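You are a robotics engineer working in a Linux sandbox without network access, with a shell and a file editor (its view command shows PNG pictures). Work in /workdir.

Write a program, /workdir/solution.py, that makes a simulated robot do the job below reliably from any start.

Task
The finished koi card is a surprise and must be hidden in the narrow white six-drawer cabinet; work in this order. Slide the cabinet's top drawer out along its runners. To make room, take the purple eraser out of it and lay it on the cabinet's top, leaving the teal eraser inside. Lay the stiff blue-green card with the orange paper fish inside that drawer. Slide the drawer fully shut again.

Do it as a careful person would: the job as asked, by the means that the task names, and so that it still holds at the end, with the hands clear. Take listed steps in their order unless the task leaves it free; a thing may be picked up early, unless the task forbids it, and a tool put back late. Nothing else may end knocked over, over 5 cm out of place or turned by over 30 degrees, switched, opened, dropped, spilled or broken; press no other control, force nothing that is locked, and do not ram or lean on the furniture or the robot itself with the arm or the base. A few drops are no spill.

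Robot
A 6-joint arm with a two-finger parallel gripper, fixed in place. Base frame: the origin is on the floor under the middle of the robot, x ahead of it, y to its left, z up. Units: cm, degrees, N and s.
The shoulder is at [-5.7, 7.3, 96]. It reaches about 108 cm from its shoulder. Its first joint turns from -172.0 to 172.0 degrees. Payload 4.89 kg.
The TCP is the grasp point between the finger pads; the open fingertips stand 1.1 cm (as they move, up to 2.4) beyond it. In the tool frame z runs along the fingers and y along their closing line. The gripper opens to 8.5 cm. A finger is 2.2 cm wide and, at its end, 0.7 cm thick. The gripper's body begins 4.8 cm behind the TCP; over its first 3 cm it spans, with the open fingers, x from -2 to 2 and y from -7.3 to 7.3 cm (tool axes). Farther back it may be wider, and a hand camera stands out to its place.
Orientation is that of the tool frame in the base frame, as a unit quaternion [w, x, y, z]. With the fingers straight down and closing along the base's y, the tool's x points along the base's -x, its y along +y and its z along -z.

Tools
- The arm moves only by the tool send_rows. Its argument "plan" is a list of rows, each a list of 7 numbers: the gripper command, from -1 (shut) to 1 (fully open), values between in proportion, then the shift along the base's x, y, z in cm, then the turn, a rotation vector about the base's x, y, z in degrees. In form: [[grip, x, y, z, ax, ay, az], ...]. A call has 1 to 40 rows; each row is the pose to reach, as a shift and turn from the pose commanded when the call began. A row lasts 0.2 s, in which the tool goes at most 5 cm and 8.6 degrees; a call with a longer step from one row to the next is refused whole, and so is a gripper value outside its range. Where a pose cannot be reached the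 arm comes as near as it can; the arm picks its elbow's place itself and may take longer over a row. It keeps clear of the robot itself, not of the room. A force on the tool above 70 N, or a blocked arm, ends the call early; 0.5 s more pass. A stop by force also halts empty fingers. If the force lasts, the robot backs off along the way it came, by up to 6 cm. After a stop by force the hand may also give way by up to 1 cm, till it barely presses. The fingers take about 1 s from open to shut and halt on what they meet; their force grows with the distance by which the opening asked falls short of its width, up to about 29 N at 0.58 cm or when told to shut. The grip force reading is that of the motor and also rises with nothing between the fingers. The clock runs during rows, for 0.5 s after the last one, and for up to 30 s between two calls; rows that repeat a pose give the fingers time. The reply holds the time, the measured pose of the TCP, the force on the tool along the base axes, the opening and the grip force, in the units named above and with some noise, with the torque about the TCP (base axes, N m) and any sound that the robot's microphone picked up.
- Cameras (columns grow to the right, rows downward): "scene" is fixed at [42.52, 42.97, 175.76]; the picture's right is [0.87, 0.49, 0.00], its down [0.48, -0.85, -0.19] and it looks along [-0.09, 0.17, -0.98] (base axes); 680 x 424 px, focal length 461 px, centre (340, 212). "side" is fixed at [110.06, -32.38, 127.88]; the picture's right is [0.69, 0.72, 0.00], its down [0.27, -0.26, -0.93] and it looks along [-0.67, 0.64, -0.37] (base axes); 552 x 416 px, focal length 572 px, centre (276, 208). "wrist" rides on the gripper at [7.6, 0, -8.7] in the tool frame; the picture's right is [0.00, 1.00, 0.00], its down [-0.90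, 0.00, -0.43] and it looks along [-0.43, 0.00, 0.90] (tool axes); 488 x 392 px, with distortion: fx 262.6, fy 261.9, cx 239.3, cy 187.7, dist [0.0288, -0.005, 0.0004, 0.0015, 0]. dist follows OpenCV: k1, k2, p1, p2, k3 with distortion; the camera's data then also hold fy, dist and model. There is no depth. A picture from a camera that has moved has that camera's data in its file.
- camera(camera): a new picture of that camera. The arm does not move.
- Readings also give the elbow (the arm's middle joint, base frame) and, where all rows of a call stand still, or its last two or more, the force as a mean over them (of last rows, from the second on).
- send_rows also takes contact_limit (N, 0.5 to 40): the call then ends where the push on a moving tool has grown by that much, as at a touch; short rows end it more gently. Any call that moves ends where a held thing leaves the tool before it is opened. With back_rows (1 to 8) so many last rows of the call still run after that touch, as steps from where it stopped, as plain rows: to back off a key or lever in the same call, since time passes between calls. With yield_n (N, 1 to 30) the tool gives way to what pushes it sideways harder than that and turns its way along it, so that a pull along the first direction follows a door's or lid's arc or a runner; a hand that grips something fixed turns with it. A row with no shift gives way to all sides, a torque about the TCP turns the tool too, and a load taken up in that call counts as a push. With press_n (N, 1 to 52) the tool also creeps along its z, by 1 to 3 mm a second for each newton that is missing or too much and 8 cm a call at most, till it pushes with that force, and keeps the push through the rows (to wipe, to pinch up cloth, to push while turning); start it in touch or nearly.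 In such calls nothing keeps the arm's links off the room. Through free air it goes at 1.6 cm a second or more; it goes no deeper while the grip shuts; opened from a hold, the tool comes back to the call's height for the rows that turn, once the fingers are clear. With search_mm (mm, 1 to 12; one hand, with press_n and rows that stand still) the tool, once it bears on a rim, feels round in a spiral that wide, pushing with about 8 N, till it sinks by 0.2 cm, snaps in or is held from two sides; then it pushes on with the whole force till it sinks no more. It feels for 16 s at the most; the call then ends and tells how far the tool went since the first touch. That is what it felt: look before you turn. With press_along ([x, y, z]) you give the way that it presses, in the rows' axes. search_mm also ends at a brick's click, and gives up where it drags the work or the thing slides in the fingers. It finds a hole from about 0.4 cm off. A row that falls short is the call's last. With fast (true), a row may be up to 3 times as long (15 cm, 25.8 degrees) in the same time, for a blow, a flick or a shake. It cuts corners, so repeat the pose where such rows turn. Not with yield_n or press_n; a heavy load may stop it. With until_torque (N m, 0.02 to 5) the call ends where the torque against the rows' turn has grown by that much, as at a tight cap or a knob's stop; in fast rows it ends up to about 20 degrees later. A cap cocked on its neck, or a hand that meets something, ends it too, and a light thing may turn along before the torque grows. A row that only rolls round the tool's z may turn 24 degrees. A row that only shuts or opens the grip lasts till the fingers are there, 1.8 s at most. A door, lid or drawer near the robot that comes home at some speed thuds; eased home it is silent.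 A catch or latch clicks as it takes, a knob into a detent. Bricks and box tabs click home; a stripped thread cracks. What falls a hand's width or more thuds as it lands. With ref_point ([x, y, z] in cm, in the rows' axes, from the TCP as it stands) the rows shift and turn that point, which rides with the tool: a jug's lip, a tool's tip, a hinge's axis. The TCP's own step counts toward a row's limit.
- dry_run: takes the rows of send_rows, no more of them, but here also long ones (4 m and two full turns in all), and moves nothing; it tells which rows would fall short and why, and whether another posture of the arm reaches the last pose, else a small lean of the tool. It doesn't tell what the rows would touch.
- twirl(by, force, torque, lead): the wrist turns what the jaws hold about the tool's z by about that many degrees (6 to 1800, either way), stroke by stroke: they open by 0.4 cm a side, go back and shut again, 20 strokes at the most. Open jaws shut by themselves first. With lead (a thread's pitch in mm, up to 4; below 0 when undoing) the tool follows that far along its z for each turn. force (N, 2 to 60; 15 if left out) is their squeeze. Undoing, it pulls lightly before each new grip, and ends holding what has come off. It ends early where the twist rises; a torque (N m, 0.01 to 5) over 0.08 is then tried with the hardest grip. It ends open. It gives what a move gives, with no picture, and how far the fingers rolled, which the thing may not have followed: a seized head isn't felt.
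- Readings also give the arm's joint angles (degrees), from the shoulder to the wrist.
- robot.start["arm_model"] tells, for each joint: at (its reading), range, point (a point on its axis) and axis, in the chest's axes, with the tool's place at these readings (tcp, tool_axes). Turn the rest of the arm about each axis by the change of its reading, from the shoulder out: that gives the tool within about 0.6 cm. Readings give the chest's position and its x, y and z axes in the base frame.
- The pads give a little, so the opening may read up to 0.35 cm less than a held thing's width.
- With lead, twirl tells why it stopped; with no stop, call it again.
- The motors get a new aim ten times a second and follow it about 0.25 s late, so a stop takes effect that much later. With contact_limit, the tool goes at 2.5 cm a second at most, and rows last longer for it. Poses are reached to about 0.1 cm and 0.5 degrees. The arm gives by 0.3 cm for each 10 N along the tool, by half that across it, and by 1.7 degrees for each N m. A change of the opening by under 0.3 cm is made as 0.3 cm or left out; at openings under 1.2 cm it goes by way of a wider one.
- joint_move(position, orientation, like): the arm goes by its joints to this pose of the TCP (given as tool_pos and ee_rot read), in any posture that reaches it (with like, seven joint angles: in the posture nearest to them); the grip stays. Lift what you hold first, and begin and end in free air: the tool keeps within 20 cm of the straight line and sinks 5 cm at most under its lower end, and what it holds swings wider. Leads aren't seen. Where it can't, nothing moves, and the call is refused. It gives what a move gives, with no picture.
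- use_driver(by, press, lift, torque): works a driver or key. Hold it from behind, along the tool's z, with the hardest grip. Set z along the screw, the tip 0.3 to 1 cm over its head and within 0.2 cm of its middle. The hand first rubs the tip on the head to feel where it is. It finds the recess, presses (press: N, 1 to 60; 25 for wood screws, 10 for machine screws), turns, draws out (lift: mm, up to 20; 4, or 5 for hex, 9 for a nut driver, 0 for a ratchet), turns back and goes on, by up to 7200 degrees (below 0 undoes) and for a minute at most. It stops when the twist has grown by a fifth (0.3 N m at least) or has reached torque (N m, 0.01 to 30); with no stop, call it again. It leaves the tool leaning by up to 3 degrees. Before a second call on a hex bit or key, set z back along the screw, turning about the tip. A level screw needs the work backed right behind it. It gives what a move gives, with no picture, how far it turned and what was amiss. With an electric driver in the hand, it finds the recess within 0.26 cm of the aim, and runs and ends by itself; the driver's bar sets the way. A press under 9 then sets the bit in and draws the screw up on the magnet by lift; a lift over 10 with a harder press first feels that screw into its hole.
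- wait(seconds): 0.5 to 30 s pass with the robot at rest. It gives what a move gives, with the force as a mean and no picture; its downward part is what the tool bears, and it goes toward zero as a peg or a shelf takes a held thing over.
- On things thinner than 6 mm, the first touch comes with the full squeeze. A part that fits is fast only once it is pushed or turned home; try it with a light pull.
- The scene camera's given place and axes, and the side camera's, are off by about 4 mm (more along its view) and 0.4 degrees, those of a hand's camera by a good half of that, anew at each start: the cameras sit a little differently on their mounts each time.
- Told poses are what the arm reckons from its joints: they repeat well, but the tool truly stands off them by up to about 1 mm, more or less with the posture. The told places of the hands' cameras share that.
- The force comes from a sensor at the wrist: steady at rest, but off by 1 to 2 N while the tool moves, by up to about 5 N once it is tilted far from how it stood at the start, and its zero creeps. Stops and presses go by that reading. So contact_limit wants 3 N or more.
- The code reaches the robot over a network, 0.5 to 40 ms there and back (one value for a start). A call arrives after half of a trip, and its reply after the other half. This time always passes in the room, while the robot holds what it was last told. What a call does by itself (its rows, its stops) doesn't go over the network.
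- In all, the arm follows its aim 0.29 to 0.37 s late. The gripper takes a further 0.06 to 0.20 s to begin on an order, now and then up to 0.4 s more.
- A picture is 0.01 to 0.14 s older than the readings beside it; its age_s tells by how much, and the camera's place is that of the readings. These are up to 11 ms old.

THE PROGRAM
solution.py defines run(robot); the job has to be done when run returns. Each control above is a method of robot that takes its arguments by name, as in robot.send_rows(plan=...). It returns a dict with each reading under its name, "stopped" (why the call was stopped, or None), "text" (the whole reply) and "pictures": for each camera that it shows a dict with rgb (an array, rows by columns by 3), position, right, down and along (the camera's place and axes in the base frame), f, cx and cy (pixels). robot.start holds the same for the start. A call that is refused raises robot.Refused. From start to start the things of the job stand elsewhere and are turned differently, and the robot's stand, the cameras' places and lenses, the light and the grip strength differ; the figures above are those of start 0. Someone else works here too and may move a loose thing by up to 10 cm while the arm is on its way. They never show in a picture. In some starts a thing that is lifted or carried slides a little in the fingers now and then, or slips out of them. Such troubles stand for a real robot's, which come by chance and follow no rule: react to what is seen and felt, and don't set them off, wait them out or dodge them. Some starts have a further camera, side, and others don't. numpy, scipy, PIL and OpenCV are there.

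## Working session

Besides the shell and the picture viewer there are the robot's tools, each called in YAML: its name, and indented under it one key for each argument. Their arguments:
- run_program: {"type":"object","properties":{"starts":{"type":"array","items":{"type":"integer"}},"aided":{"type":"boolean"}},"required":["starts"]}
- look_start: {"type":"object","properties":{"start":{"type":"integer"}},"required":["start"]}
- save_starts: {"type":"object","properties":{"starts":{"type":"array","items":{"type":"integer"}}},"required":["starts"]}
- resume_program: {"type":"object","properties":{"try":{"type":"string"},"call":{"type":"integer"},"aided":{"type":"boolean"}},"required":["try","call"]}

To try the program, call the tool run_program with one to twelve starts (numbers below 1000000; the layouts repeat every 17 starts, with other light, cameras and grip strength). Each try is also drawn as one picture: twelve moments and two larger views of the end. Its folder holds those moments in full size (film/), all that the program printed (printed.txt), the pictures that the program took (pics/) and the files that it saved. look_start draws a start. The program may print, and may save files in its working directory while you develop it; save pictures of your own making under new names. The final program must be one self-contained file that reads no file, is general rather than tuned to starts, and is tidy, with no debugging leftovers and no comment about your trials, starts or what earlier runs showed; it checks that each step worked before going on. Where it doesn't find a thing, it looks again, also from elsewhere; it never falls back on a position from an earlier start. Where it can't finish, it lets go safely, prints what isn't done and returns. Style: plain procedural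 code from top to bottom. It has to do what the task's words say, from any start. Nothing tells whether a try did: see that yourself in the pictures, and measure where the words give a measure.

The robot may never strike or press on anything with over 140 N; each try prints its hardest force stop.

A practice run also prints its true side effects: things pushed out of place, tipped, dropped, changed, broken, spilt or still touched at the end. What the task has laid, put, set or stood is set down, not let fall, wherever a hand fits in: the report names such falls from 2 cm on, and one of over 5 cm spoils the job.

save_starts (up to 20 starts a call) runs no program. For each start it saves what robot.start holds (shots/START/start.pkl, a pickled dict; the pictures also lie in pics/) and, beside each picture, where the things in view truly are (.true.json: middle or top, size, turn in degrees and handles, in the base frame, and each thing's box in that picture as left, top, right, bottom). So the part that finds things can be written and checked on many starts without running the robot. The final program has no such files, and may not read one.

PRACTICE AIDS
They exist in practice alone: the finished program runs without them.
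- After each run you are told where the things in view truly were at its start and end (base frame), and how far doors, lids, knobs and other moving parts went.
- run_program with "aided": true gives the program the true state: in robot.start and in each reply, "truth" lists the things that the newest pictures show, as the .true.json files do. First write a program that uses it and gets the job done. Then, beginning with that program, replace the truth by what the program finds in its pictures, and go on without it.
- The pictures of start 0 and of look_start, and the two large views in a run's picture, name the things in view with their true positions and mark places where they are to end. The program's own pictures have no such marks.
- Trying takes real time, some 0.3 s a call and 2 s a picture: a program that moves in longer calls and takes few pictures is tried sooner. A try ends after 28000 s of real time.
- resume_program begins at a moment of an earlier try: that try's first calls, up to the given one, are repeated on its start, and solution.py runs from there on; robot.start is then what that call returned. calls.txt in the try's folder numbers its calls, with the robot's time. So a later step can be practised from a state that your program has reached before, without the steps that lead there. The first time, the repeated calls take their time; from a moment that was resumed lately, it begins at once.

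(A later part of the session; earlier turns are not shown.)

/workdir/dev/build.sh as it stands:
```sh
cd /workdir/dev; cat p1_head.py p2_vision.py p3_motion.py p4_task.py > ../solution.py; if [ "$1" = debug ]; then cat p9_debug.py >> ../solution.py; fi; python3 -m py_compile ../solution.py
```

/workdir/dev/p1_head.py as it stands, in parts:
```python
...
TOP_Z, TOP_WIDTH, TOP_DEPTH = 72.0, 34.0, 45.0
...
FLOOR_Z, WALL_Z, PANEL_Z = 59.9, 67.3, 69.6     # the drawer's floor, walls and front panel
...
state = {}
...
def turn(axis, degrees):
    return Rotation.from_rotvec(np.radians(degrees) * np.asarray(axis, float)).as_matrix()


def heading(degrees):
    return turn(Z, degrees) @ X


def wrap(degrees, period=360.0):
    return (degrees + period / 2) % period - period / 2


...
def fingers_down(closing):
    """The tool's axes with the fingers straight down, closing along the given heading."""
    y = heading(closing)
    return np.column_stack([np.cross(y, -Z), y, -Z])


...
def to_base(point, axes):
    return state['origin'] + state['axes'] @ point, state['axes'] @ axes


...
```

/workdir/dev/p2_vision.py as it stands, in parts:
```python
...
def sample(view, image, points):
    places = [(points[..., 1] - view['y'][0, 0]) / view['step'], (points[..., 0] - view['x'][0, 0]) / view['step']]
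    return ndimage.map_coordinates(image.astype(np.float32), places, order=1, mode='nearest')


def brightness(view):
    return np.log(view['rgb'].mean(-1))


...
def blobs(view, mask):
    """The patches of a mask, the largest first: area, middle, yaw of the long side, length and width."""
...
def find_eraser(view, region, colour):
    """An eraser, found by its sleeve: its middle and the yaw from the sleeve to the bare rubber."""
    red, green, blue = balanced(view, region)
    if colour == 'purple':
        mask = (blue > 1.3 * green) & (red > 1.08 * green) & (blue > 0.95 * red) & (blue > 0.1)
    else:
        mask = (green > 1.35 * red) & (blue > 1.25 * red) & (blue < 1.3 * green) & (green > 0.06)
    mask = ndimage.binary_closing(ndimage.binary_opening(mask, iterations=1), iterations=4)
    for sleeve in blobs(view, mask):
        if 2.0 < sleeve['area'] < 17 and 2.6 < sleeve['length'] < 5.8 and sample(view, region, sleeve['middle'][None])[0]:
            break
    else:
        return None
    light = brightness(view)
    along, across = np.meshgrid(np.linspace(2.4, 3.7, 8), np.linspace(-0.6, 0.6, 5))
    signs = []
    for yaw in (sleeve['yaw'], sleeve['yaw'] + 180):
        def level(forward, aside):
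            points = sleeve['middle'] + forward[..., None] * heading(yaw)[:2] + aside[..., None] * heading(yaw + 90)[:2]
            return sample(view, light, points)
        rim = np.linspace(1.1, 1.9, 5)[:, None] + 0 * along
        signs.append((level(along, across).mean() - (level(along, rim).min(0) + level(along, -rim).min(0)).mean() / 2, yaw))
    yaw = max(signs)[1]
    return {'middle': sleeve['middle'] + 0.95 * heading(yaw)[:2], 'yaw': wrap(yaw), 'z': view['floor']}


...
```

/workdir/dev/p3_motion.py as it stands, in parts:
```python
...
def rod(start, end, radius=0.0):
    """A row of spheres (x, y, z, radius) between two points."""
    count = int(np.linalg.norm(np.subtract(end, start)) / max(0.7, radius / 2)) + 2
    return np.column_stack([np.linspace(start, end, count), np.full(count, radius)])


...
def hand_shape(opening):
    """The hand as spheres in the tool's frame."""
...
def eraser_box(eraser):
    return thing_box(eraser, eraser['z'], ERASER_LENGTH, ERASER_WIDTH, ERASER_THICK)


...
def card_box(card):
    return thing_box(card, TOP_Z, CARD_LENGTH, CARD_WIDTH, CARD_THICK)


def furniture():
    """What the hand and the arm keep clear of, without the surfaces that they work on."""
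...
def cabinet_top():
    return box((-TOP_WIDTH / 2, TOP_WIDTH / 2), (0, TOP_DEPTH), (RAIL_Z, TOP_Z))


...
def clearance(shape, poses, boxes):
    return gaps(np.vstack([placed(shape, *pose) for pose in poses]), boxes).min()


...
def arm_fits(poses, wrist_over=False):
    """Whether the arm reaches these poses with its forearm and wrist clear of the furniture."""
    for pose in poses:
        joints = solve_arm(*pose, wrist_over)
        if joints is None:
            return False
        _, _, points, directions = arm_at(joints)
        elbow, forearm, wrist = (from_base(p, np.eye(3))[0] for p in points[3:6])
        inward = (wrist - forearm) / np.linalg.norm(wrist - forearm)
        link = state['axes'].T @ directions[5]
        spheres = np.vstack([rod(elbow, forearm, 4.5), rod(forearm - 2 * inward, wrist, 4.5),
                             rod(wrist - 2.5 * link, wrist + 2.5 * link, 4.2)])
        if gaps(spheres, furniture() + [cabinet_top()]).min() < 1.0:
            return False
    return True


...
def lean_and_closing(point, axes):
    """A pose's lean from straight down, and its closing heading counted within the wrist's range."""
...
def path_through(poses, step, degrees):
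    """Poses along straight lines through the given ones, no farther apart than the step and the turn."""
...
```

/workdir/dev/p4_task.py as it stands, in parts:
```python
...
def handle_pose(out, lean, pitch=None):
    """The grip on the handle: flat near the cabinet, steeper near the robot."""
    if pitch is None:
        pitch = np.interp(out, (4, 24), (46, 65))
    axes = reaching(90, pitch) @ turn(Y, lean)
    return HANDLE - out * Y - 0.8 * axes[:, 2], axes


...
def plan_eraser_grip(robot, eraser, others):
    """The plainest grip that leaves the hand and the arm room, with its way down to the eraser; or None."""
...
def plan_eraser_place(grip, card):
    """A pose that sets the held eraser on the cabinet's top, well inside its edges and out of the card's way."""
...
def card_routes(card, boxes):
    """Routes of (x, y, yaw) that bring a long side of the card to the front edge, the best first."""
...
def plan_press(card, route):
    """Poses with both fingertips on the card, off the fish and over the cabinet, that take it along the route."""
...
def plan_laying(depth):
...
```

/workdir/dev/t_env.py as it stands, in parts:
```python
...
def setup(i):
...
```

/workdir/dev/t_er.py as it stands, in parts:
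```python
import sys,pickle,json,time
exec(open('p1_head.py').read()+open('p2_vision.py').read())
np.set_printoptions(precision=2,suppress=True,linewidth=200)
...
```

```bash
cd /workdir && cat dev/p9_debug.py dev/sum.py dev/t_cover.py dev/t_env.py
```

```text
import pickle as _pk, sys as _sys, time as _time
_run = run
class _Log:
    def __init__(s, r): s.r = r; s.start = r.start; s.Refused = r.Refused; s.n = 0; s.seen = set(); s.f = open('log.txt', 'w')
    def __getattr__(s, name):
        def call(**kw):
            s.n += 1
            fr = _sys._getframe(1); names = []
            while fr and fr.f_code.co_name != 'run':
                names.append(fr.f_code.co_name); fr = fr.f_back
            who = '<'.join(n for n in names if n not in ('move', 'look'))[:44]
            r = getattr(s.r, name)(**kw)
            line = f'{s.n:3d} {name[:4]} {who}'
            if 'tool_pos' in r:
                p = from_base(np.array(r['tool_pos']), np.eye(3))[0]; F = state['axes'].T @ r['force']
                line += f" t{r['time_s']:.0f} p({p[0]:.1f},{p[1]:.2f},{p[2]:.2f}) F({F[0]:.0f},{F[1]:.0f},{F[2]:.1f}) w{r['gripper_width']} g{r['finger_force']:.0f}"
                if r['stopped']: line += ' STOP ' + r['stopped'].replace('stopped in row ', '').replace('the force on the tool changed by as much as was asked', 'touch').split('; the commanded')[0][:90]
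                if name == 'send_rows':
                    want = np.array(state['reading']['tool_pos']) + kw['plan'][-1][1:4]
                    if not r['stopped'] and np.linalg.norm(want - r['tool_pos']) > 1.0 and 'press_n' not in kw:
                        line += f" SHORT rows {len(kw['plan'])} {r['joint angles']} " + r['text'][-400:].replace('\n', ' | ')
                for k in r:
                    if 'sound' in k or 'heard' in k or 'short' in k: line += f' [{k}: {r[k]}]'
            elif name == 'dry_run': line += ' ' + r['text'][:90]
            elif name == 'camera':
                _pk.dump({'pic': r['pictures'][kw['camera']], 'state': {k: v for k, v in state.items()}, 'truth': r.get('truth')}, open(f'c{s.n}.pkl', 'wb'))
            if True:
                for t in r.get('truth') or []:
                    if t['name'] in ('eraser', 'koi slider card'):
                        p = from_base(np.array(t['centre']), np.eye(3))[0]
                        key = t['name'][:3] + str(np.round(t['centre'], 0)) + str(round(t['yaw'] / 3))
                        if key in s.seen and name != 'camera': continue
                        s.seen.add(key)
                        line += f" {t['name'][:3]}({p[0]:.1f},{p[1]:.1f},{p[2]:.1f},{wrap(t['yaw'] - np.degrees(np.arctan2(state['axes'][1, 0], state['axes'][0, 0]))):.0f},t{t['tilt']})"
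            s.f.write(line + '\n'); s.f.flush()
            return r
        return call
def run(robot):
    _run(_Log(robot))
import sys,glob,re,collections
for d in sorted(sum((glob.glob(f'/workdir/runs/{a}*') for a in sys.argv[1:]),[]), key=lambda d:(d.split('_')[0],int(d.split('start')[-1]))):
    try: L=open(d+'/log.txt').read().splitlines()
    except Exception as e: print(d,e); continue
    c=collections.Counter()
    for l in L:
        w=l.split()
        if w[1]=='came': c[w[2].split('<')[0]]+=1
    print(d.split('/')[-1], len(L), dict(c), open(d+'/printed.txt').read().strip()[-80:])
exec(open('/workdir/dev/t_env.py').read())
in_reach=lambda r,p: True
from multiprocessing import Pool
def f(a):
    i,x,y,yaw,cardy=a
    card,pu,te=setup(i)
    e={'middle':np.array([x,y]),'yaw':yaw,'z':FLOOR_Z}
    c=np.abs(np.array([[3.1,1.1],[3.1,-1.1]])@turn(Z,yaw)[:2,:2].T).max(0)
    if abs(x)+c[0]>13 or y+c[1]>4.9 or y-c[1]<-34.3: return '     .      '
    t=time.time()
    g=plan_eraser_grip(None,e,[card_box({'middle':np.array([x,cardy]),'yaw':0})])
    if g is None: return f'--NONE--{time.time()-t:3.0f}s'
    return f"{'O' if g['over'] else 'u'}{abs(wrap(g['closing']-90,180)):2.0f}/{abs(g['pitch']):2d}/{time.time()-t:3.1f}s"[:12].ljust(12)
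if __name__=='__main__':
    i=int(sys.argv[1]); cardy=float(sys.argv[2])
    with Pool(os.cpu_count()) as P:
        for y in map(float,sys.argv[3].split(',')):
            for x in (-10,-7,0,7,10):
                print(f'{y:5.1f} {x:3d} ',' | '.join(P.map(f,[(i,x,y,yaw,cardy) for yaw in range(0,180,30)])),flush=True)
import sys,pickle,json,time
exec(''.join(open(f'/workdir/dev/{n}.py').read() for n in ['p1_head','p2_vision','p3_motion']))
import os
if os.path.exists('/workdir/dev/p4_task.py'): exec(open('/workdir/dev/p4_task.py').read())
np.set_printoptions(precision=2,suppress=True,linewidth=200)
def truth(i):
    d={}
    for c in ['scene','wrist','side']:
        for t in json.load(open(f'/workdir/shots/{i}/pics/000_{c}.true.json'))['things']: d[t['name']]=t
    return d
def setup(i):
    s=pickle.load(open(f'/workdir/shots/{i}/start.pkl','rb')); T=truth(i)
    yaw=T['paper cabinet top']['yaw']; o=np.array(T['paper cabinet top']['top'])*[1,1,0]-22.5*heading(yaw+90)
    state.update(origin=o,axes=turn(Z,yaw),drawer=36.3,reading=s,opening=8.5,wrist_over=False,chest=np.array(s['chest position']),arm={k:np.array(v,float) for k,v in s['arm_model'].items()})
    k=T['koi slider card']
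    card={'middle':from_base(np.array(k['centre']),np.eye(3))[0][:2],'yaw':wrap(k['yaw']+180-yaw),'fish':4.4}
    r=pickle.load(open(f'/workdir/data/drawer_{i}.pkl','rb')); now=[t for t in r['truth'] if t['name']=='top paper cabinet drawer'][0]['now']
    E=[{'middle':from_base(np.array(t['centre']),np.eye(3))[0][:2]+[0,now-36.3],'yaw':wrap(t['yaw']-yaw),'z':FLOOR_Z} for t in r['truth'] if t['name']=='eraser']
    return card,E[0],E[1]
```

```bash
cd /workdir && cat runs/014_start108/log.txt | cut -c1-220 | head -90; cat dev/t_plan.py; cat dev/kin.py | head -60; ls runs/014_start108 runs/014_start108/*/ | head -80
```

```text
  1 came find_cabinet koi(79.5,29.4,72.2,-106,t0)
  2 send travel<look_at_top<find_cabinet t5 p(0.0,1.00,99.99) F(-0,-1,-0.3) w8.52 g0
  3 came look_at_top<find_cabinet koi(3.2,7.2,72.2,-62,t0)
  4 dry_ in_reach<choose_lean<open_drawer every row is in reach
  5 send travel<take_handle<open_drawer t12 p(-0.0,-10.87,84.02) F(-0,-1,-1.5) w3.2 g0
  6 send take_handle<open_drawer t14 p(0.0,-10.75,71.46) F(0,-0,-0.9) w3.2 g0
  7 send take_handle<open_drawer t18 p(-0.0,-4.59,64.96) F(-0,-1,-1.4) w3.2 g0
  8 send set_grip<take_handle<open_drawer t20 p(0.0,-4.55,65.02) F(-0,1,0.7) w1.2 g27
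  9 send slide_drawer<open_drawer t22 p(0.0,-4.51,65.02) F(1,-1,-1.2) w1.2 g27 STOP 3: touch
 10 send slide_drawer<open_drawer t33 p(-0.0,-31.14,65.22) F(-0,2,4.3) w1.24 g27
 11 send slide_drawer<open_drawer t37 p(-0.0,-39.02,65.23) F(-0,2,7.7) w1.24 g27
 12 send slide_drawer<open_drawer t41 p(-0.0,-40.54,65.22) F(-1,2,8.7) w1.24 g26
 13 send set_grip<leave_handle<open_drawer t43 p(-0.0,-40.56,65.22) F(0,-0,-0.4) w3.16 g0
 14 send leave_handle<open_drawer t44 p(-0.0,-41.62,67.38) F(-0,-1,-0.9) w3.16 g0
 15 send leave_handle<open_drawer t48 p(0.1,-28.00,84.02) F(0,-1,-0.9) w3.16 g0
 16 send travel<look_in_drawer<open_drawer t54 p(-0.0,-21.01,94.01) F(-0,0,-0.4) w8.48 g0
 17 came look_in_drawer<open_drawer era(-4.1,1.0,60.5,-144,t0) koi(3.7,7.5,72.2,-61,t0) era(7.3,2.3,60.5,-25,t0)
 18 dry_ in_reach<plan_eraser_grip<take_out_eraser every row is in reach
 19 send travel<pick_eraser<take_out_eraser t64 p(-2.8,-9.87,85.81) F(-0,-1,-0.6) w8.48 g0
 20 send travel<pick_eraser<take_out_eraser t67 p(-3.7,-7.43,83.99) F(0,-1,-1.5) w8.48 g0
 21 send pick_eraser<take_out_eraser t68 p(-3.5,-7.34,74.06) F(0,-1,-1.0) w8.48 g0
 22 send pick_eraser<take_out_eraser t76 p(-3.6,-1.23,64.54) F(0,-1,-1.6) w8.48 g0
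 23 came pick_eraser<take_out_eraser era(-4.1,1.0,60.5,-144,t0) koi(3.7,7.5,72.2,-61,t0) era(7.3,2.3,60.5,-25,t0)
 24 send pick_eraser<take_out_eraser t78 p(-3.5,0.17,63.56) F(0,-1,-1.4) w8.48 g0 STOP 9: the arm was blocked (forearm on something outside)
 25 send shift<pick_eraser<take_out_eraser t79 p(-3.4,0.08,63.66) F(0,-0,-1.8) w8.48 g0
 26 send pick_eraser<take_out_eraser t84 p(-3.6,-7.38,77.60) F(-0,-1,-1.5) w8.48 g0
 27 send travel<look_in_drawer<take_out_eraser t92 p(-0.7,-18.54,92.23) F(-0,0,-0.5) w8.48 g0
 28 send travel<look_in_drawer<take_out_eraser t94 p(-0.0,-20.99,94.02) F(-0,1,0.0) w8.48 g0
 29 came look_in_drawer<take_out_eraser era(-4.0,1.0,60.5,-144,t0) koi(3.7,7.5,72.2,-61,t0) era(7.2,2.3,60.5,-25,t0)
 30 dry_ in_reach<plan_eraser_grip<take_out_eraser every row is in reach
 31 send travel<pick_eraser<take_out_eraser t104 p(-3.3,-9.18,85.63) F(0,-1,-0.5) w8.48 g0
 32 send travel<pick_eraser<take_out_eraser t106 p(-3.8,-6.84,84.02) F(0,-1,-0.9) w8.48 g0
 33 send pick_eraser<take_out_eraser t108 p(-3.9,-6.86,73.91) F(0,-0,-0.4) w8.48 g0
 34 send pick_eraser<take_out_eraser t115 p(-3.8,-0.77,64.60) F(-0,-1,-1.2) w8.48 g0
 35 came pick_eraser<take_out_eraser koi(3.7,7.5,72.2,-61,t0)
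 36 send pick_eraser<take_out_eraser t120 p(-3.9,-6.87,78.48) F(0,-1,-0.9) w8.48 g0
 37 send travel<look_in_drawer<take_out_eraser t127 p(-0.7,-18.71,92.39) F(0,0,0.2) w8.48 g0
 38 send travel<look_in_drawer<take_out_eraser t129 p(0.0,-21.02,94.02) F(-0,1,0.1) w8.48 g0
 39 came look_in_drawer<take_out_eraser era(-4.0,1.0,60.5,-144,t0) koi(3.7,7.5,72.2,-61,t0) era(7.2,2.3,60.5,-25,t0)
 40 dry_ in_reach<plan_eraser_grip<take_out_eraser every row is in reach
 41 send travel<pick_eraser<take_out_eraser t139 p(-3.2,-9.21,85.61) F(1,-1,-0.4) w8.48 g0
 42 send travel<pick_eraser<take_out_eraser t141 p(-3.9,-6.75,84.03) F(0,-0,-0.9) w8.48 g0
 43 send pick_eraser<take_out_eraser t143 p(-3.9,-6.92,74.03) F(0,-0,-0.4) w8.48 g0
 44 send pick_eraser<take_out_eraser t150 p(-3.8,-0.73,64.53) F(1,-1,-0.8) w8.48 g0
 45 came pick_eraser<take_out_eraser koi(3.7,7.5,72.2,-61,t0)
 46 send pick_eraser<take_out_eraser t155 p(-4.0,-6.86,78.43) F(0,-0,-1.4) w8.48 g0
 47 send travel<look_in_drawer<take_out_eraser t162 p(-0.6,-18.66,92.38) F(1,0,-0.1) w8.48 g0
 48 send travel<look_in_drawer<take_out_eraser t165 p(0.0,-21.03,93.99) F(0,0,-0.2) w8.48 g0
 49 came look_in_drawer<take_out_eraser era(-4.0,1.0,60.5,-144,t0) koi(3.7,7.5,72.2,-61,t0) era(7.2,2.3,60.5,-25,t0)
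 50 dry_ in_reach<plan_eraser_grip<take_out_eraser every row is in reach
 51 send travel<pick_eraser<take_out_eraser t173 p(-3.3,-9.17,85.57) F(0,-1,-0.2) w8.48 g0
 52 send travel<pick_eraser<take_out_eraser t176 p(-3.9,-6.87,84.08) F(1,-1,-1.1) w8.48 g0
 53 send pick_eraser<take_out_eraser t178 p(-3.9,-6.81,73.93) F(0,-1,-0.6) w8.48 g0
 54 send pick_eraser<take_out_eraser t185 p(-4.0,-0.70,64.62) F(1,-1,-0.7) w8.48 g0
 55 came pick_eraser<take_out_eraser koi(3.7,7.5,72.2,-61,t0)
 56 send pick_eraser<take_out_eraser t190 p(-3.9,-6.87,78.53) F(1,-0,-1.1) w8.48 g0
 57 send travel<look_in_drawer<take_out_eraser t197 p(-0.7,-18.64,92.34) F(-0,1,-0.1) w8.48 g0
 58 send travel<look_in_drawer<take_out_eraser t199 p(0.1,-21.02,93.99) F(0,0,0.3) w8.48 g0
 59 came look_in_drawer<take_out_eraser era(-4.0,1.0,60.5,-144,t0) koi(3.7,7.5,72.2,-61,t0) era(7.2,2.3,60.5,-25,t0)
 60 dry_ in_reach<plan_eraser_grip<take_out_eraser every row is in reach
 61 send travel<pick_eraser<take_out_eraser t208 p(-3.3,-9.11,85.63) F(0,-1,-0.5) w8.48 g0
 62 send travel<pick_eraser<take_out_eraser t210 p(-3.8,-6.88,84.03) F(1,-1,-0.7) w8.48 g0
 63 send pick_eraser<take_out_eraser t212 p(-3.9,-6.82,73.91) F(0,-1,-0.9) w8.48 g0
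 64 send pick_eraser<take_out_eraser t219 p(-4.0,-0.67,64.69) F(0,-1,-0.9) w8.48 g0
 65 came pick_eraser<take_out_eraser koi(3.7,7.5,72.2,-61,t0)
 66 send pick_eraser<take_out_eraser t224 p(-3.8,-6.90,78.53) F(0,-1,-1.5) w8.48 g0
 67 send travel<look_in_drawer<take_out_eraser t232 p(-0.6,-18.73,92.41) F(0,-0,0.2) w8.48 g0
 68 send travel<look_in_drawer<take_out_eraser t234 p(-0.0,-21.00,93.99) F(0,0,0.3) w8.48 g0
 69 came look_in_drawer<take_out_eraser era(-4.0,1.0,60.5,-144,t0) koi(3.7,7.5,72.2,-61,t0) era(7.2,2.3,60.5,-25,t0)
 70 dry_ in_reach<plan_eraser_grip<take_out_eraser every row is in reach
 71 send travel<pick_eraser<take_out_eraser t243 p(-3.2,-9.11,85.60) F(1,-1,-0.6) w8.48 g0
 72 send travel<pick_eraser<take_out_eraser t246 p(-3.9,-6.88,84.01) F(1,-1,-1.0) w8.48 g0
 73 send pick_eraser<take_out_eraser t248 p(-3.9,-6.84,74.02) F(0,-1,-0.6) w8.48 g0
 74 send pick_eraser<take_out_eraser t255 p(-3.9,-0.76,64.61) F(1,-1,-1.1) w8.48 g0
 75 came pick_eraser<take_out_eraser koi(3.7,7.5,72.2,-61,t0)
 76 send pick_eraser<take_out_eraser t259 p(-3.9,-6.87,78.43) F(0,-0,-1.3) w8.48 g0
 77 send travel<look_in_drawer<take_out_eraser t267 p(-0.6,-18.68,92.44) F(-0,0,0.2) w8.48 g0
 78 send travel<look_in_drawer<take_out_eraser t269 p(0.0,-21.02,93.99) F(0,0,0.3) w8.48 g0
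 79 came look_in_drawer<take_out_eraser era(-4.0,1.0,60.5,-144,t0) koi(3.7,7.5,72.2,-61,t0) era(7.2,2.3,60.5,-25,t0)
 80 dry_ in_reach<plan_eraser_grip<take_out_eraser every row is in reach
 81 send travel<pick_eraser<take_out_eraser t278 p(-3.3,-9.20,85.55) F(0,-1,-0.9) w8.48 g0
 82 send travel<pick_eraser<take_out_eraser t280 p(-3.9,-6.82,84.04) F(0,-1,-0.7) w8.48 g0
 83 send pick_eraser<take_out_eraser t282 p(-3.9,-6.84,74.01) F(-0,-0,-1.0) w8.48 g0
 84 send pick_eraser<take_out_eraser t289 p(-3.9,-0.72,64.55) F(0,-2,-0.8) w8.48 g0
 85 came pick_eraser<take_out_eraser era(-4.0,1.0,60.5,-144,t0) koi(3.7,7.5,72.2,-61,t0)
 86 send pick_eraser<take_out_eraser t294 p(-3.9,-6.87,78.46) F(0,-1,-1.3) w8.48 g0
 87 send travel<look_in_drawer<take_out_eraser t302 p(-0.6,-18.63,92.39) F(-0,1,0.0) w8.48 g0
 88 send travel<look_in_drawer<take_out_eraser t304 p(0.0,-21.03,94.03) F(-0,0,-0.1) w8.48 g0
 89 came look_in_drawer<take_out_eraser era(-4.0,1.0,60.5,-144,t0) koi(3.7,7.5,72.2,-61,t0) era(7.2,2.3,60.5,-25,t0)
exec(open('/workdir/dev/t_env.py').read())
in_reach=lambda r,p: True
def setpose(p,a):
    p,a=to_base(p,a); x,y,z,w=Rotation.from_matrix(a).as_quat(); state['reading']={'tool_pos':p,'ee_rot':[w,x,y,z]}
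if __name__=='__main__':
  for i in range(17):
    card,pu,te=setup(i); state.update(card=card,teal=te); setpose(np.array([0,-21,94.]),fingers_down(180))
    pt=pickle.load(open(f'/workdir/data/top_{i}.pkl','rb'))['pictures']['wrist']
    t=time.time(); g=plan_eraser_grip(None,pu,[eraser_box(te),card_box(card)]); t1=time.time()-t
    line=f"{i} shut {drawer_seen_out(pt):.1f} fish {find_card(*top_view(pt,.35))['fish']:.1f} grip {t1:.1f}s "
    if g is None: print(line,'NONE'); continue
    line+=f"w{g['opening']} p{g['pitch']} c{lean_and_closing(*g['way'][3])[1]:.0f} gap {clearance(hand_shape(g['opening']),path_through(g['way'],1,5),furniture()+[cabinet_top()]):.1f}"
    state['held_at']=g['way'][3][0][2]-FLOOR_Z; setpose(np.append(g['way'][0][0][:2],TOP_Z+2.5+state['held_at']),g['way'][0][1])
    t=time.time(); p,a=plan_eraser_place(g,card); line+=f" | place {time.time()-t:.1f}s {p[:2]} card {card['middle']} {card['yaw']:.0f}"
    er={'middle':p[:2],'yaw':lean_and_closing(p,a)[1]+90,'z':TOP_Z}
    t=time.time(); R=card_routes(card,[eraser_box(er)])[0]; po=plan_press(card,R[:-1])
    line+=f" x{R[-1,0]} gap {gaps(np.vstack([card_outline(q) for q in R]),[eraser_box(er)]).min():.1f} press {time.time()-t:.1f}s "+('NONE' if po is None else f"tilt {np.linalg.norm(lean_and_closing(*po[0])[0]):.0f}")
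    t=time.time(); L=plan_laying(2.8); line+=f" | lay {time.time()-t:.1f}s {L[0][0]} {L[0][1][:,2]}"
    print(line)
import numpy as np, pickle
from scipy.spatial.transform import Rotation as Rot
def load(i): return pickle.load(open(f'/workdir/shots/{i}/start.pkl','rb'))
def fk(st,q,pts=False):
    m=st['arm_model']; R=np.eye(3); t=np.zeros(3); P=[];A=[]
    for k in range(7):
        p=np.array(m['point'][k]);a=np.array(m['axis'][k])
        P.append(R@p+t);A.append(R@a)
        Rk=Rot.from_rotvec(a*np.radians(q[k]-m['at'][k])).as_matrix()
        t=t+R@(p-Rk@p);R=R@Rk
    c=np.array(st['chest position'])
    pos=R@np.array(m['tcp'])+t+c; Rt=R@np.array(m['tool_axes']).T
    return (pos,Rt,np.array(P)+c,np.array(A)) if pts else (pos,Rt)
def ik(st,pos,R,q0):
    q=np.array(q0,float); rg=np.array(st['arm_model']['range'])
    for it in range(200):
        p,Rt,P,A=fk(st,q,True)
        e=np.r_[pos-p,20*Rot.from_matrix(R@Rt.T).as_rotvec()]
        if np.linalg.norm(e)<0.02: return q,True
        J=np.vstack([np.cross(A,p-P).T,20*A.T])
        d=np.degrees(J.T@np.linalg.solve(J@J.T+1.0*np.eye(6),e))
        q=np.clip(q+d*min(1,15/np.abs(d).max()),rg[:,0],rg[:,1])
    return q,False
def frame(z,y):
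    z=np.array(z,float);z/=np.linalg.norm(z);y=np.array(y,float);y-=z*(y@z);y/=np.linalg.norm(y)
    return np.column_stack([np.cross(y,z),y,z])
runs/014_start108:
c1.pkl
c17.pkl
c23.pkl
c29.pkl
c3.pkl
c35.pkl
c39.pkl
c45.pkl
c49.pkl
c55.pkl
c59.pkl
c65.pkl
c69.pkl
c75.pkl
c79.pkl
c85.pkl
c89.pkl
calls.txt
film
film.png
log.txt
pics
printed.txt
solution.py

runs/014_start108/film/:
00_0s.png
01_18s.png
02_41s.png
03_64s.png
04_84s.png
05_115s.png
06_139s.png
07_173s.png
08_197s.png
09_232s.png
10_259s.png
11_304s.png

runs/014_start108/pics/:
000_scene.json
000_scene.png
000_side.json
000_side.png
000_wrist.json
000_wrist.png
001_scene.json
001_scene.png
003_wrist.json
003_wrist.png
023_wrist.json
023_wrist.png
031_wrist.json
031_wrist.png
039_wrist.json
039_wrist.png
047_wrist.json
047_wrist.png
052_wrist.json
052_wrist.png
060_wrist.json
060_wrist.png
065_wrist.json
065_wrist.png
073_wrist.json
073_wrist.png
078_wrist.json
078_wrist.png
086_wrist.json
086_wrist.png
091_wrist.json
091_wrist.png
098_wrist.json
098_wrist.png
103_wrist.json
103_wrist.png
110_wrist.json
110_wrist.png
115_wrist.json
```

View /workdir/runs/014_start108/film.png

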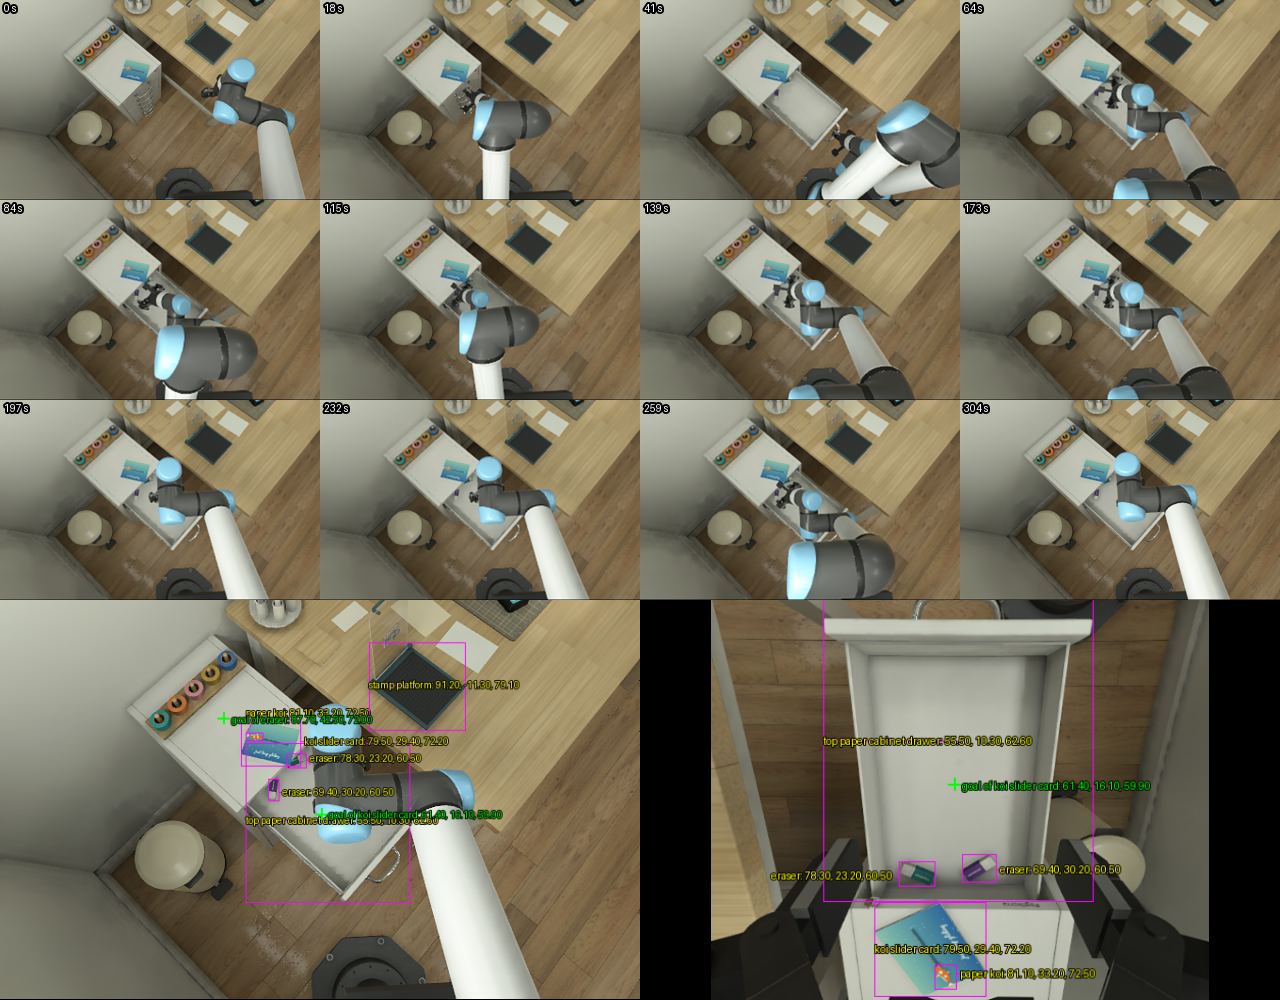

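```bash
cd /workdir && python3 -c "
from PIL import Image
a=[Image.open(f'runs/014_start108/pics/{n}_wrist.png') for n in ('023','031','039','047')]
w,h=a[0].size
im=Image.new('RGB',(2*w,2*h))
for i,x in enumerate(a): im.paste(x,((i%2)*w,(i//2)*h))
im.save('/tmp/v.png')"
```

```text
(no output)
```

View /tmp/v.png

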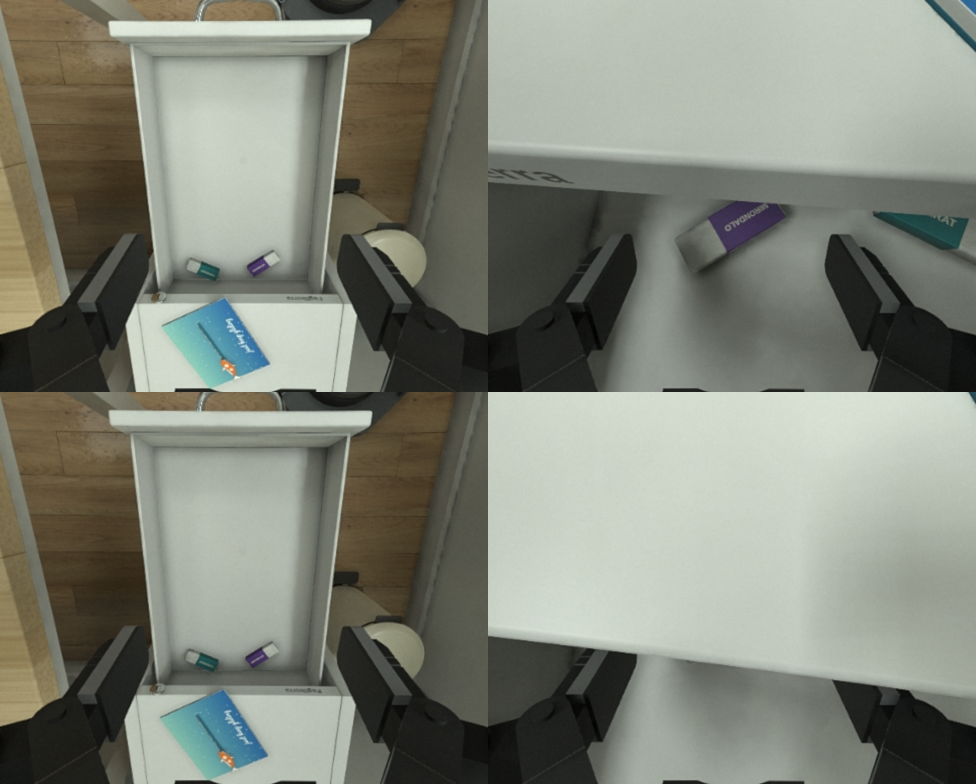

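```bash
cd /workdir/dev && python3 - <<'E'
import re
def sub(f,a,b):
    s=open(f).read(); assert s.count(a)==1,(f,a,s.count(a)); open(f,'w').write(s.replace(a,b))
sub('p3_motion.py',"""        spheres = np.vstack([rod(elbow, forearm, 4.5), rod(forearm - 2 * inward, wrist, 4.5),
                             rod(wrist - 2.5 * link, wrist + 2.5 * link, 4.2)])""",
"""        spheres = np.vstack([rod(elbow, forearm, 5.5), rod(forearm - 3 * inward, forearm + 3 * inward, 6.5),
                             rod(forearm, wrist, 4.8), rod(wrist - 2.5 * link, wrist + 2.5 * link, 4.5)])""")
sub('p2_vision.py',"""    for sleeve in blobs(view, mask):
        if 2.0 < sleeve['area'] < 17 and 2.6 < sleeve['length'] < 5.8 and sample(view, region, sleeve['middle'][None])[0]:
            break
    else:
        return None
    light = brightness(view)
    along, across = np.meshgrid(np.linspace(2.4, 3.7, 8), np.linspace(-0.6, 0.6, 5))
    signs = []
    for yaw in (sleeve['yaw'], sleeve['yaw'] + 180):
        def level(forward, aside):
            points = sleeve['middle'] + forward[..., None] * heading(yaw)[:2] + aside[..., None] * heading(yaw + 90)[:2]
            return sample(view, light, points)
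        rim = np.linspace(1.1, 1.9, 5)[:, None] + 0 * along
        signs.append((level(along, across).mean() - (level(along, rim).min(0) + level(along, -rim).min(0)).mean() / 2, yaw))
    yaw = max(signs)[1]
    return {'middle': sleeve['middle'] + 0.95 * heading(yaw)[:2], 'yaw': wrap(yaw), 'z': view['floor']}
""","""    for sleeve in blobs(view, mask):
        middle, yaw = sleeve['middle'], sleeve['yaw']
        whole = sample_round(view, view['valid'], middle, yaw, (-2.3, 2.3), (-1.3, 1.3)).min() > 0.99
        inside = sample(view, region, middle[None])[0] > 0
        if whole and inside and 2.0 < sleeve['area'] < 17 and 2.6 < sleeve['length'] < 5.8:
            break
    else:
        return None
    light, ends = brightness(view), []
    for yaw in (yaw, yaw + 180):
        rubber, left, right = (sample_round(view, light, middle, yaw, (2.4, 3.7), across)
                               for across in ((-0.6, 0.6), (1.1, 1.9), (-1.9, -1.1)))
        ends.append((rubber.mean() - (left.min(0) + right.min(0)).mean() / 2, yaw))
    yaw = max(ends)[1]
    return {'middle': middle + 0.95 * heading(yaw)[:2], 'sleeve': middle, 'yaw': wrap(yaw), 'z': view['floor']}
""")
sub('p2_vision.py',"""def brightness(view):""","""def sample_round(view, image, middle, yaw, along, across):
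    \"\"\"Samples over a patch given by its limits along and across a heading from the middle.\"\"\"
    grid = np.dstack(np.meshgrid(np.linspace(*along, 8), np.linspace(*across, 5)))
    return sample(view, image, middle + grid @ turn(Z, yaw)[:2, :2].T)


def brightness(view):""")
E
cat t_er.py | head -40; cat > t_plan.py <<'E'
exec(open('/workdir/dev/t_env.py').read())
in_reach=lambda r,p: True
from multiprocessing import Pool
def setpose(p,a):
    p,a=to_base(p,a); x,y,z,w=Rotation.from_matrix(a).as_quat(); state['reading']={'tool_pos':p,'ee_rot':[w,x,y,z]}
def f(i):
  try:
    card,pu,te=setup(i); state.update(card=card,teal=te); setpose(np.array([0,-21,94.]),fingers_down(180))
    t=time.time(); g=plan_eraser_grip(None,pu,[eraser_box(te),card_box(card)],*([[]] if plan_eraser_grip.__code__.co_argcount>3 else [])); t1=time.time()-t
    state['drawer']=0; h=arm_fits([handle_pose(0,0)]); state['drawer']=36.3
    line=f"{i} h{int(h)} pu {pu['middle']} {pu['yaw']:.0f} {t1:.1f}s "
    if g is None: return line+'NONE'
    state['wrist_over']=g['over']
    line+=f"{'O' if g['over'] else 'u'} w{g['opening']} p{g['pitch']} sk{abs(wrap(g['closing']-90,180)):.0f} gap {clearance(hand_shape(g['opening']),path_through(g['way'],1,5),furniture()+[cabinet_top()]):.1f}"
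    state['held_at']=g['way'][3][0][2]-FLOOR_Z; setpose(np.append(g['way'][0][0][:2],TOP_Z+2.5+state['held_at']),g['way'][0][1])
    t=time.time(); p,a=plan_eraser_place(g,card); line+=f" | place {time.time()-t:.1f}s {p[:2]}"
    er={'middle':p[:2],'yaw':lean_and_closing(p,a)[1]+90,'z':TOP_Z}; state['wrist_over']=False
    t=time.time(); R=card_routes(card,[eraser_box(er)])[0]; po=plan_press(card,R[:-1])
    line+=f" x{R[-1,0]} press {time.time()-t:.1f}s "+('NONE' if po is None else f"tilt {np.linalg.norm(lean_and_closing(*po[0])[0]):.0f}")
    t=time.time(); L=plan_laying(2.8); line+=f" | lay {time.time()-t:.1f}s {L[0][0]} {L[0][1][:,2]}"
    return line
  except Exception as e: return f'{i} EXC {e!r}'
if __name__=='__main__':
  with Pool(os.cpu_count()) as P:
    for l in P.map(f,range(17)): print(l)
E
python3 t_plan.py; nproc
```

```text
import sys,pickle,json,time
exec(open('p1_head.py').read()+open('p2_vision.py').read())
np.set_printoptions(precision=2,suppress=True,linewidth=200)
for i in range(17):
    r=pickle.load(open(f'/workdir/data/drawer_{i}.pkl','rb')); T={t['name']:t for t in r['truth']}; E=[t for t in r['truth'] if t['name']=='eraser']
    yaw=T['paper cabinet top']['yaw']; o=np.array(T['paper cabinet top']['top'])*[1,1,0]-22.5*heading(yaw+90)
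    state.update(origin=o,axes=turn(Z,yaw),drawer=T['top paper cabinet drawer']['now'])
    line=f'{i:2d}'
    for p in (r['pictures']['wrist'],pickle.load(open(f'/workdir/data/scene_open_{i}.pkl','rb'))['pictures']['scene']):
      for col,k in zip(('purple','teal'),E):
        e=find_eraser(*drawer_view(p,0.6),col)
        if e: line+=f" | {to_base(np.append(e['middle'],0),np.eye(3))[0][:2]-k['centre'][:2]} {wrap(e['yaw']+yaw-k['yaw']):.0f} {abs(e['signs'][0][0]-e['signs'][1][0]):.2f} {e['sleeve']['length']:.1f}x{e['sleeve']['width']:.1f}"
        else: line+=' | none'
    print(line)
0 h1 pu [ -3.9  -13.15] 37 0.0s u w4.6 p0 sk0 gap 3.5 | place 0.7s [-9. 12.] x5.0 press 0.1s tilt 0 | lay 0.1s [  3.14 -23.3   67.4 ] [ 0.71  0.   -0.71]
1 h1 pu [  8.8  -23.38] -15 0.1s u w4.6 p0 sk0 gap 1.2 | place 0.1s [ 9. 12.] x-5.0 press 0.1s tilt 0 | lay 0.0s [  3.14 -23.3   67.4 ] [ 0.71  0.   -0.71]
2 h1 pu [  9.6  -23.58] 168 0.2s u w4.6 p24 sk0 gap 1.5 | place 0.1s [-3.55 18.12] x5.0 press 0.1s tilt 0 | lay 0.0s [  3.14 -23.3   67.4 ] [ 0.71  0.   -0.71]
3 h1 pu [-2.7  -9.41] 164 0.0s u w4.6 p0 sk0 gap 2.5 | place 0.1s [5. 8.] x-8.5 press 0.1s tilt 0 | lay 0.0s [  3.14 -23.3   67.4 ] [ 0.71  0.   -0.71]
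4 h1 pu [ -9.2  -23.64] -167 0.1s u w4.6 p-12 sk0 gap 1.9 | place 0.2s [ 3.34 15.9 ] x-8.5 press 0.1s tilt 0 | lay 0.0s [  3.14 -23.3   67.4 ] [ 0.71  0.   -0.71]
5 h1 pu [ -1.8  -27.93] -150 0.2s u w4.6 p24 sk0 gap 1.7 | place 0.2s [11.28 11.51] x-1.5 press 0.1s tilt 0 | lay 0.0s [  3.14 -23.3   67.4 ] [ 0.71  0.   -0.71]
6 h1 pu [-4.31  0.91] -144 1.4s u w8.3 p35 sk60 gap 1.4 | place 0.1s [-4.92 17.25] x2.0 press 0.1s tilt 0 | lay 0.0s [  3.14 -23.3   67.4 ] [ 0.71  0.   -0.71]
7 h1 pu [ -4.   -25.36] 121 0.0s u w4.6 p0 sk0 gap 3.1 | place 0.1s [-1. 18.] x5.0 press 0.1s tilt 0 | lay 0.0s [  3.14 -23.3   67.4 ] [ 0.71  0.   -0.71]
8 h1 pu [ -6.7 -24.2] 173 0.0s u w4.6 p0 sk0 gap 3.2 | place 0.4s [ 7. 16.] x-5.0 press 0.1s tilt 0 | lay 0.0s [  3.14 -23.3   67.4 ] [ 0.71  0.   -0.71]
9 h1 pu [ -3.4  -12.11] -142 0.0s u w4.6 p0 sk0 gap 4.7 | place 0.1s [-9. 12.] x5.0 press 0.1s tilt 0 | lay 0.0s [  3.14 -23.3   67.4 ] [ 0.71  0.   -0.71]
10 h1 pu [  5.8  -19.96] 101 0.1s u w4.6 p12 sk0 gap 1.4 | place 0.1s [-11.07   8.35] x2.0 press 0.5s tilt 18 | lay 0.0s [  3.14 -23.3   67.4 ] [ 0.71  0.   -0.71]
11 h1 pu [ -1.   -17.17] -180 0.0s u w4.6 p0 sk0 gap 5.4 | place 0.5s [-9. 12.] x5.0 press 0.9s tilt 18 | lay 0.0s [  3.14 -23.3   67.4 ] [ 0.71  0.   -0.71]
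12 h1 pu [  8.3  -17.13] -28 0.1s u w4.6 p-12 sk0 gap 1.9 | place 0.1s [ 0.69 20.17] x-5.0 press 0.1s tilt 0 | lay 0.0s [  3.14 -23.3   67.4 ] [ 0.71  0.   -0.71]
13 h1 pu [  1.9 -24.4] 16 0.0s u w4.6 p0 sk0 gap 3.0 | place 0.4s [ 9. 12.] x-5.0 press 0.1s tilt 0 | lay 0.0s [  3.14 -23.3   67.4 ] [ 0.71  0.   -0.71]
14 h1 pu [ -7.2  -22.02] 165 0.0s u w4.6 p0 sk0 gap 2.8 | place 0.1s [-7. 18.] x2.0 press 0.1s tilt 0 | lay 0.0s [  3.14 -23.3   67.4 ] [ 0.71  0.   -0.71]
15 h1 pu [  1.   -13.05] -49 0.0s u w4.6 p0 sk0 gap 4.5 | place 0.1s [-11.   6.] x2.0 press 0.5s tilt 18 | lay 0.0s [  3.14 -23.3   67.4 ] [ 0.71  0.   -0.71]
16 h1 pu [ -4.1  -16.36] 144 0.0s u w4.6 p0 sk0 gap 4.2 | place 0.1s [-1. 18.] x5.0 press 0.1s tilt 0 | lay 0.0s [  3.14 -23.3   67.4 ] [ 0.71  0.   -0.71]
2
```

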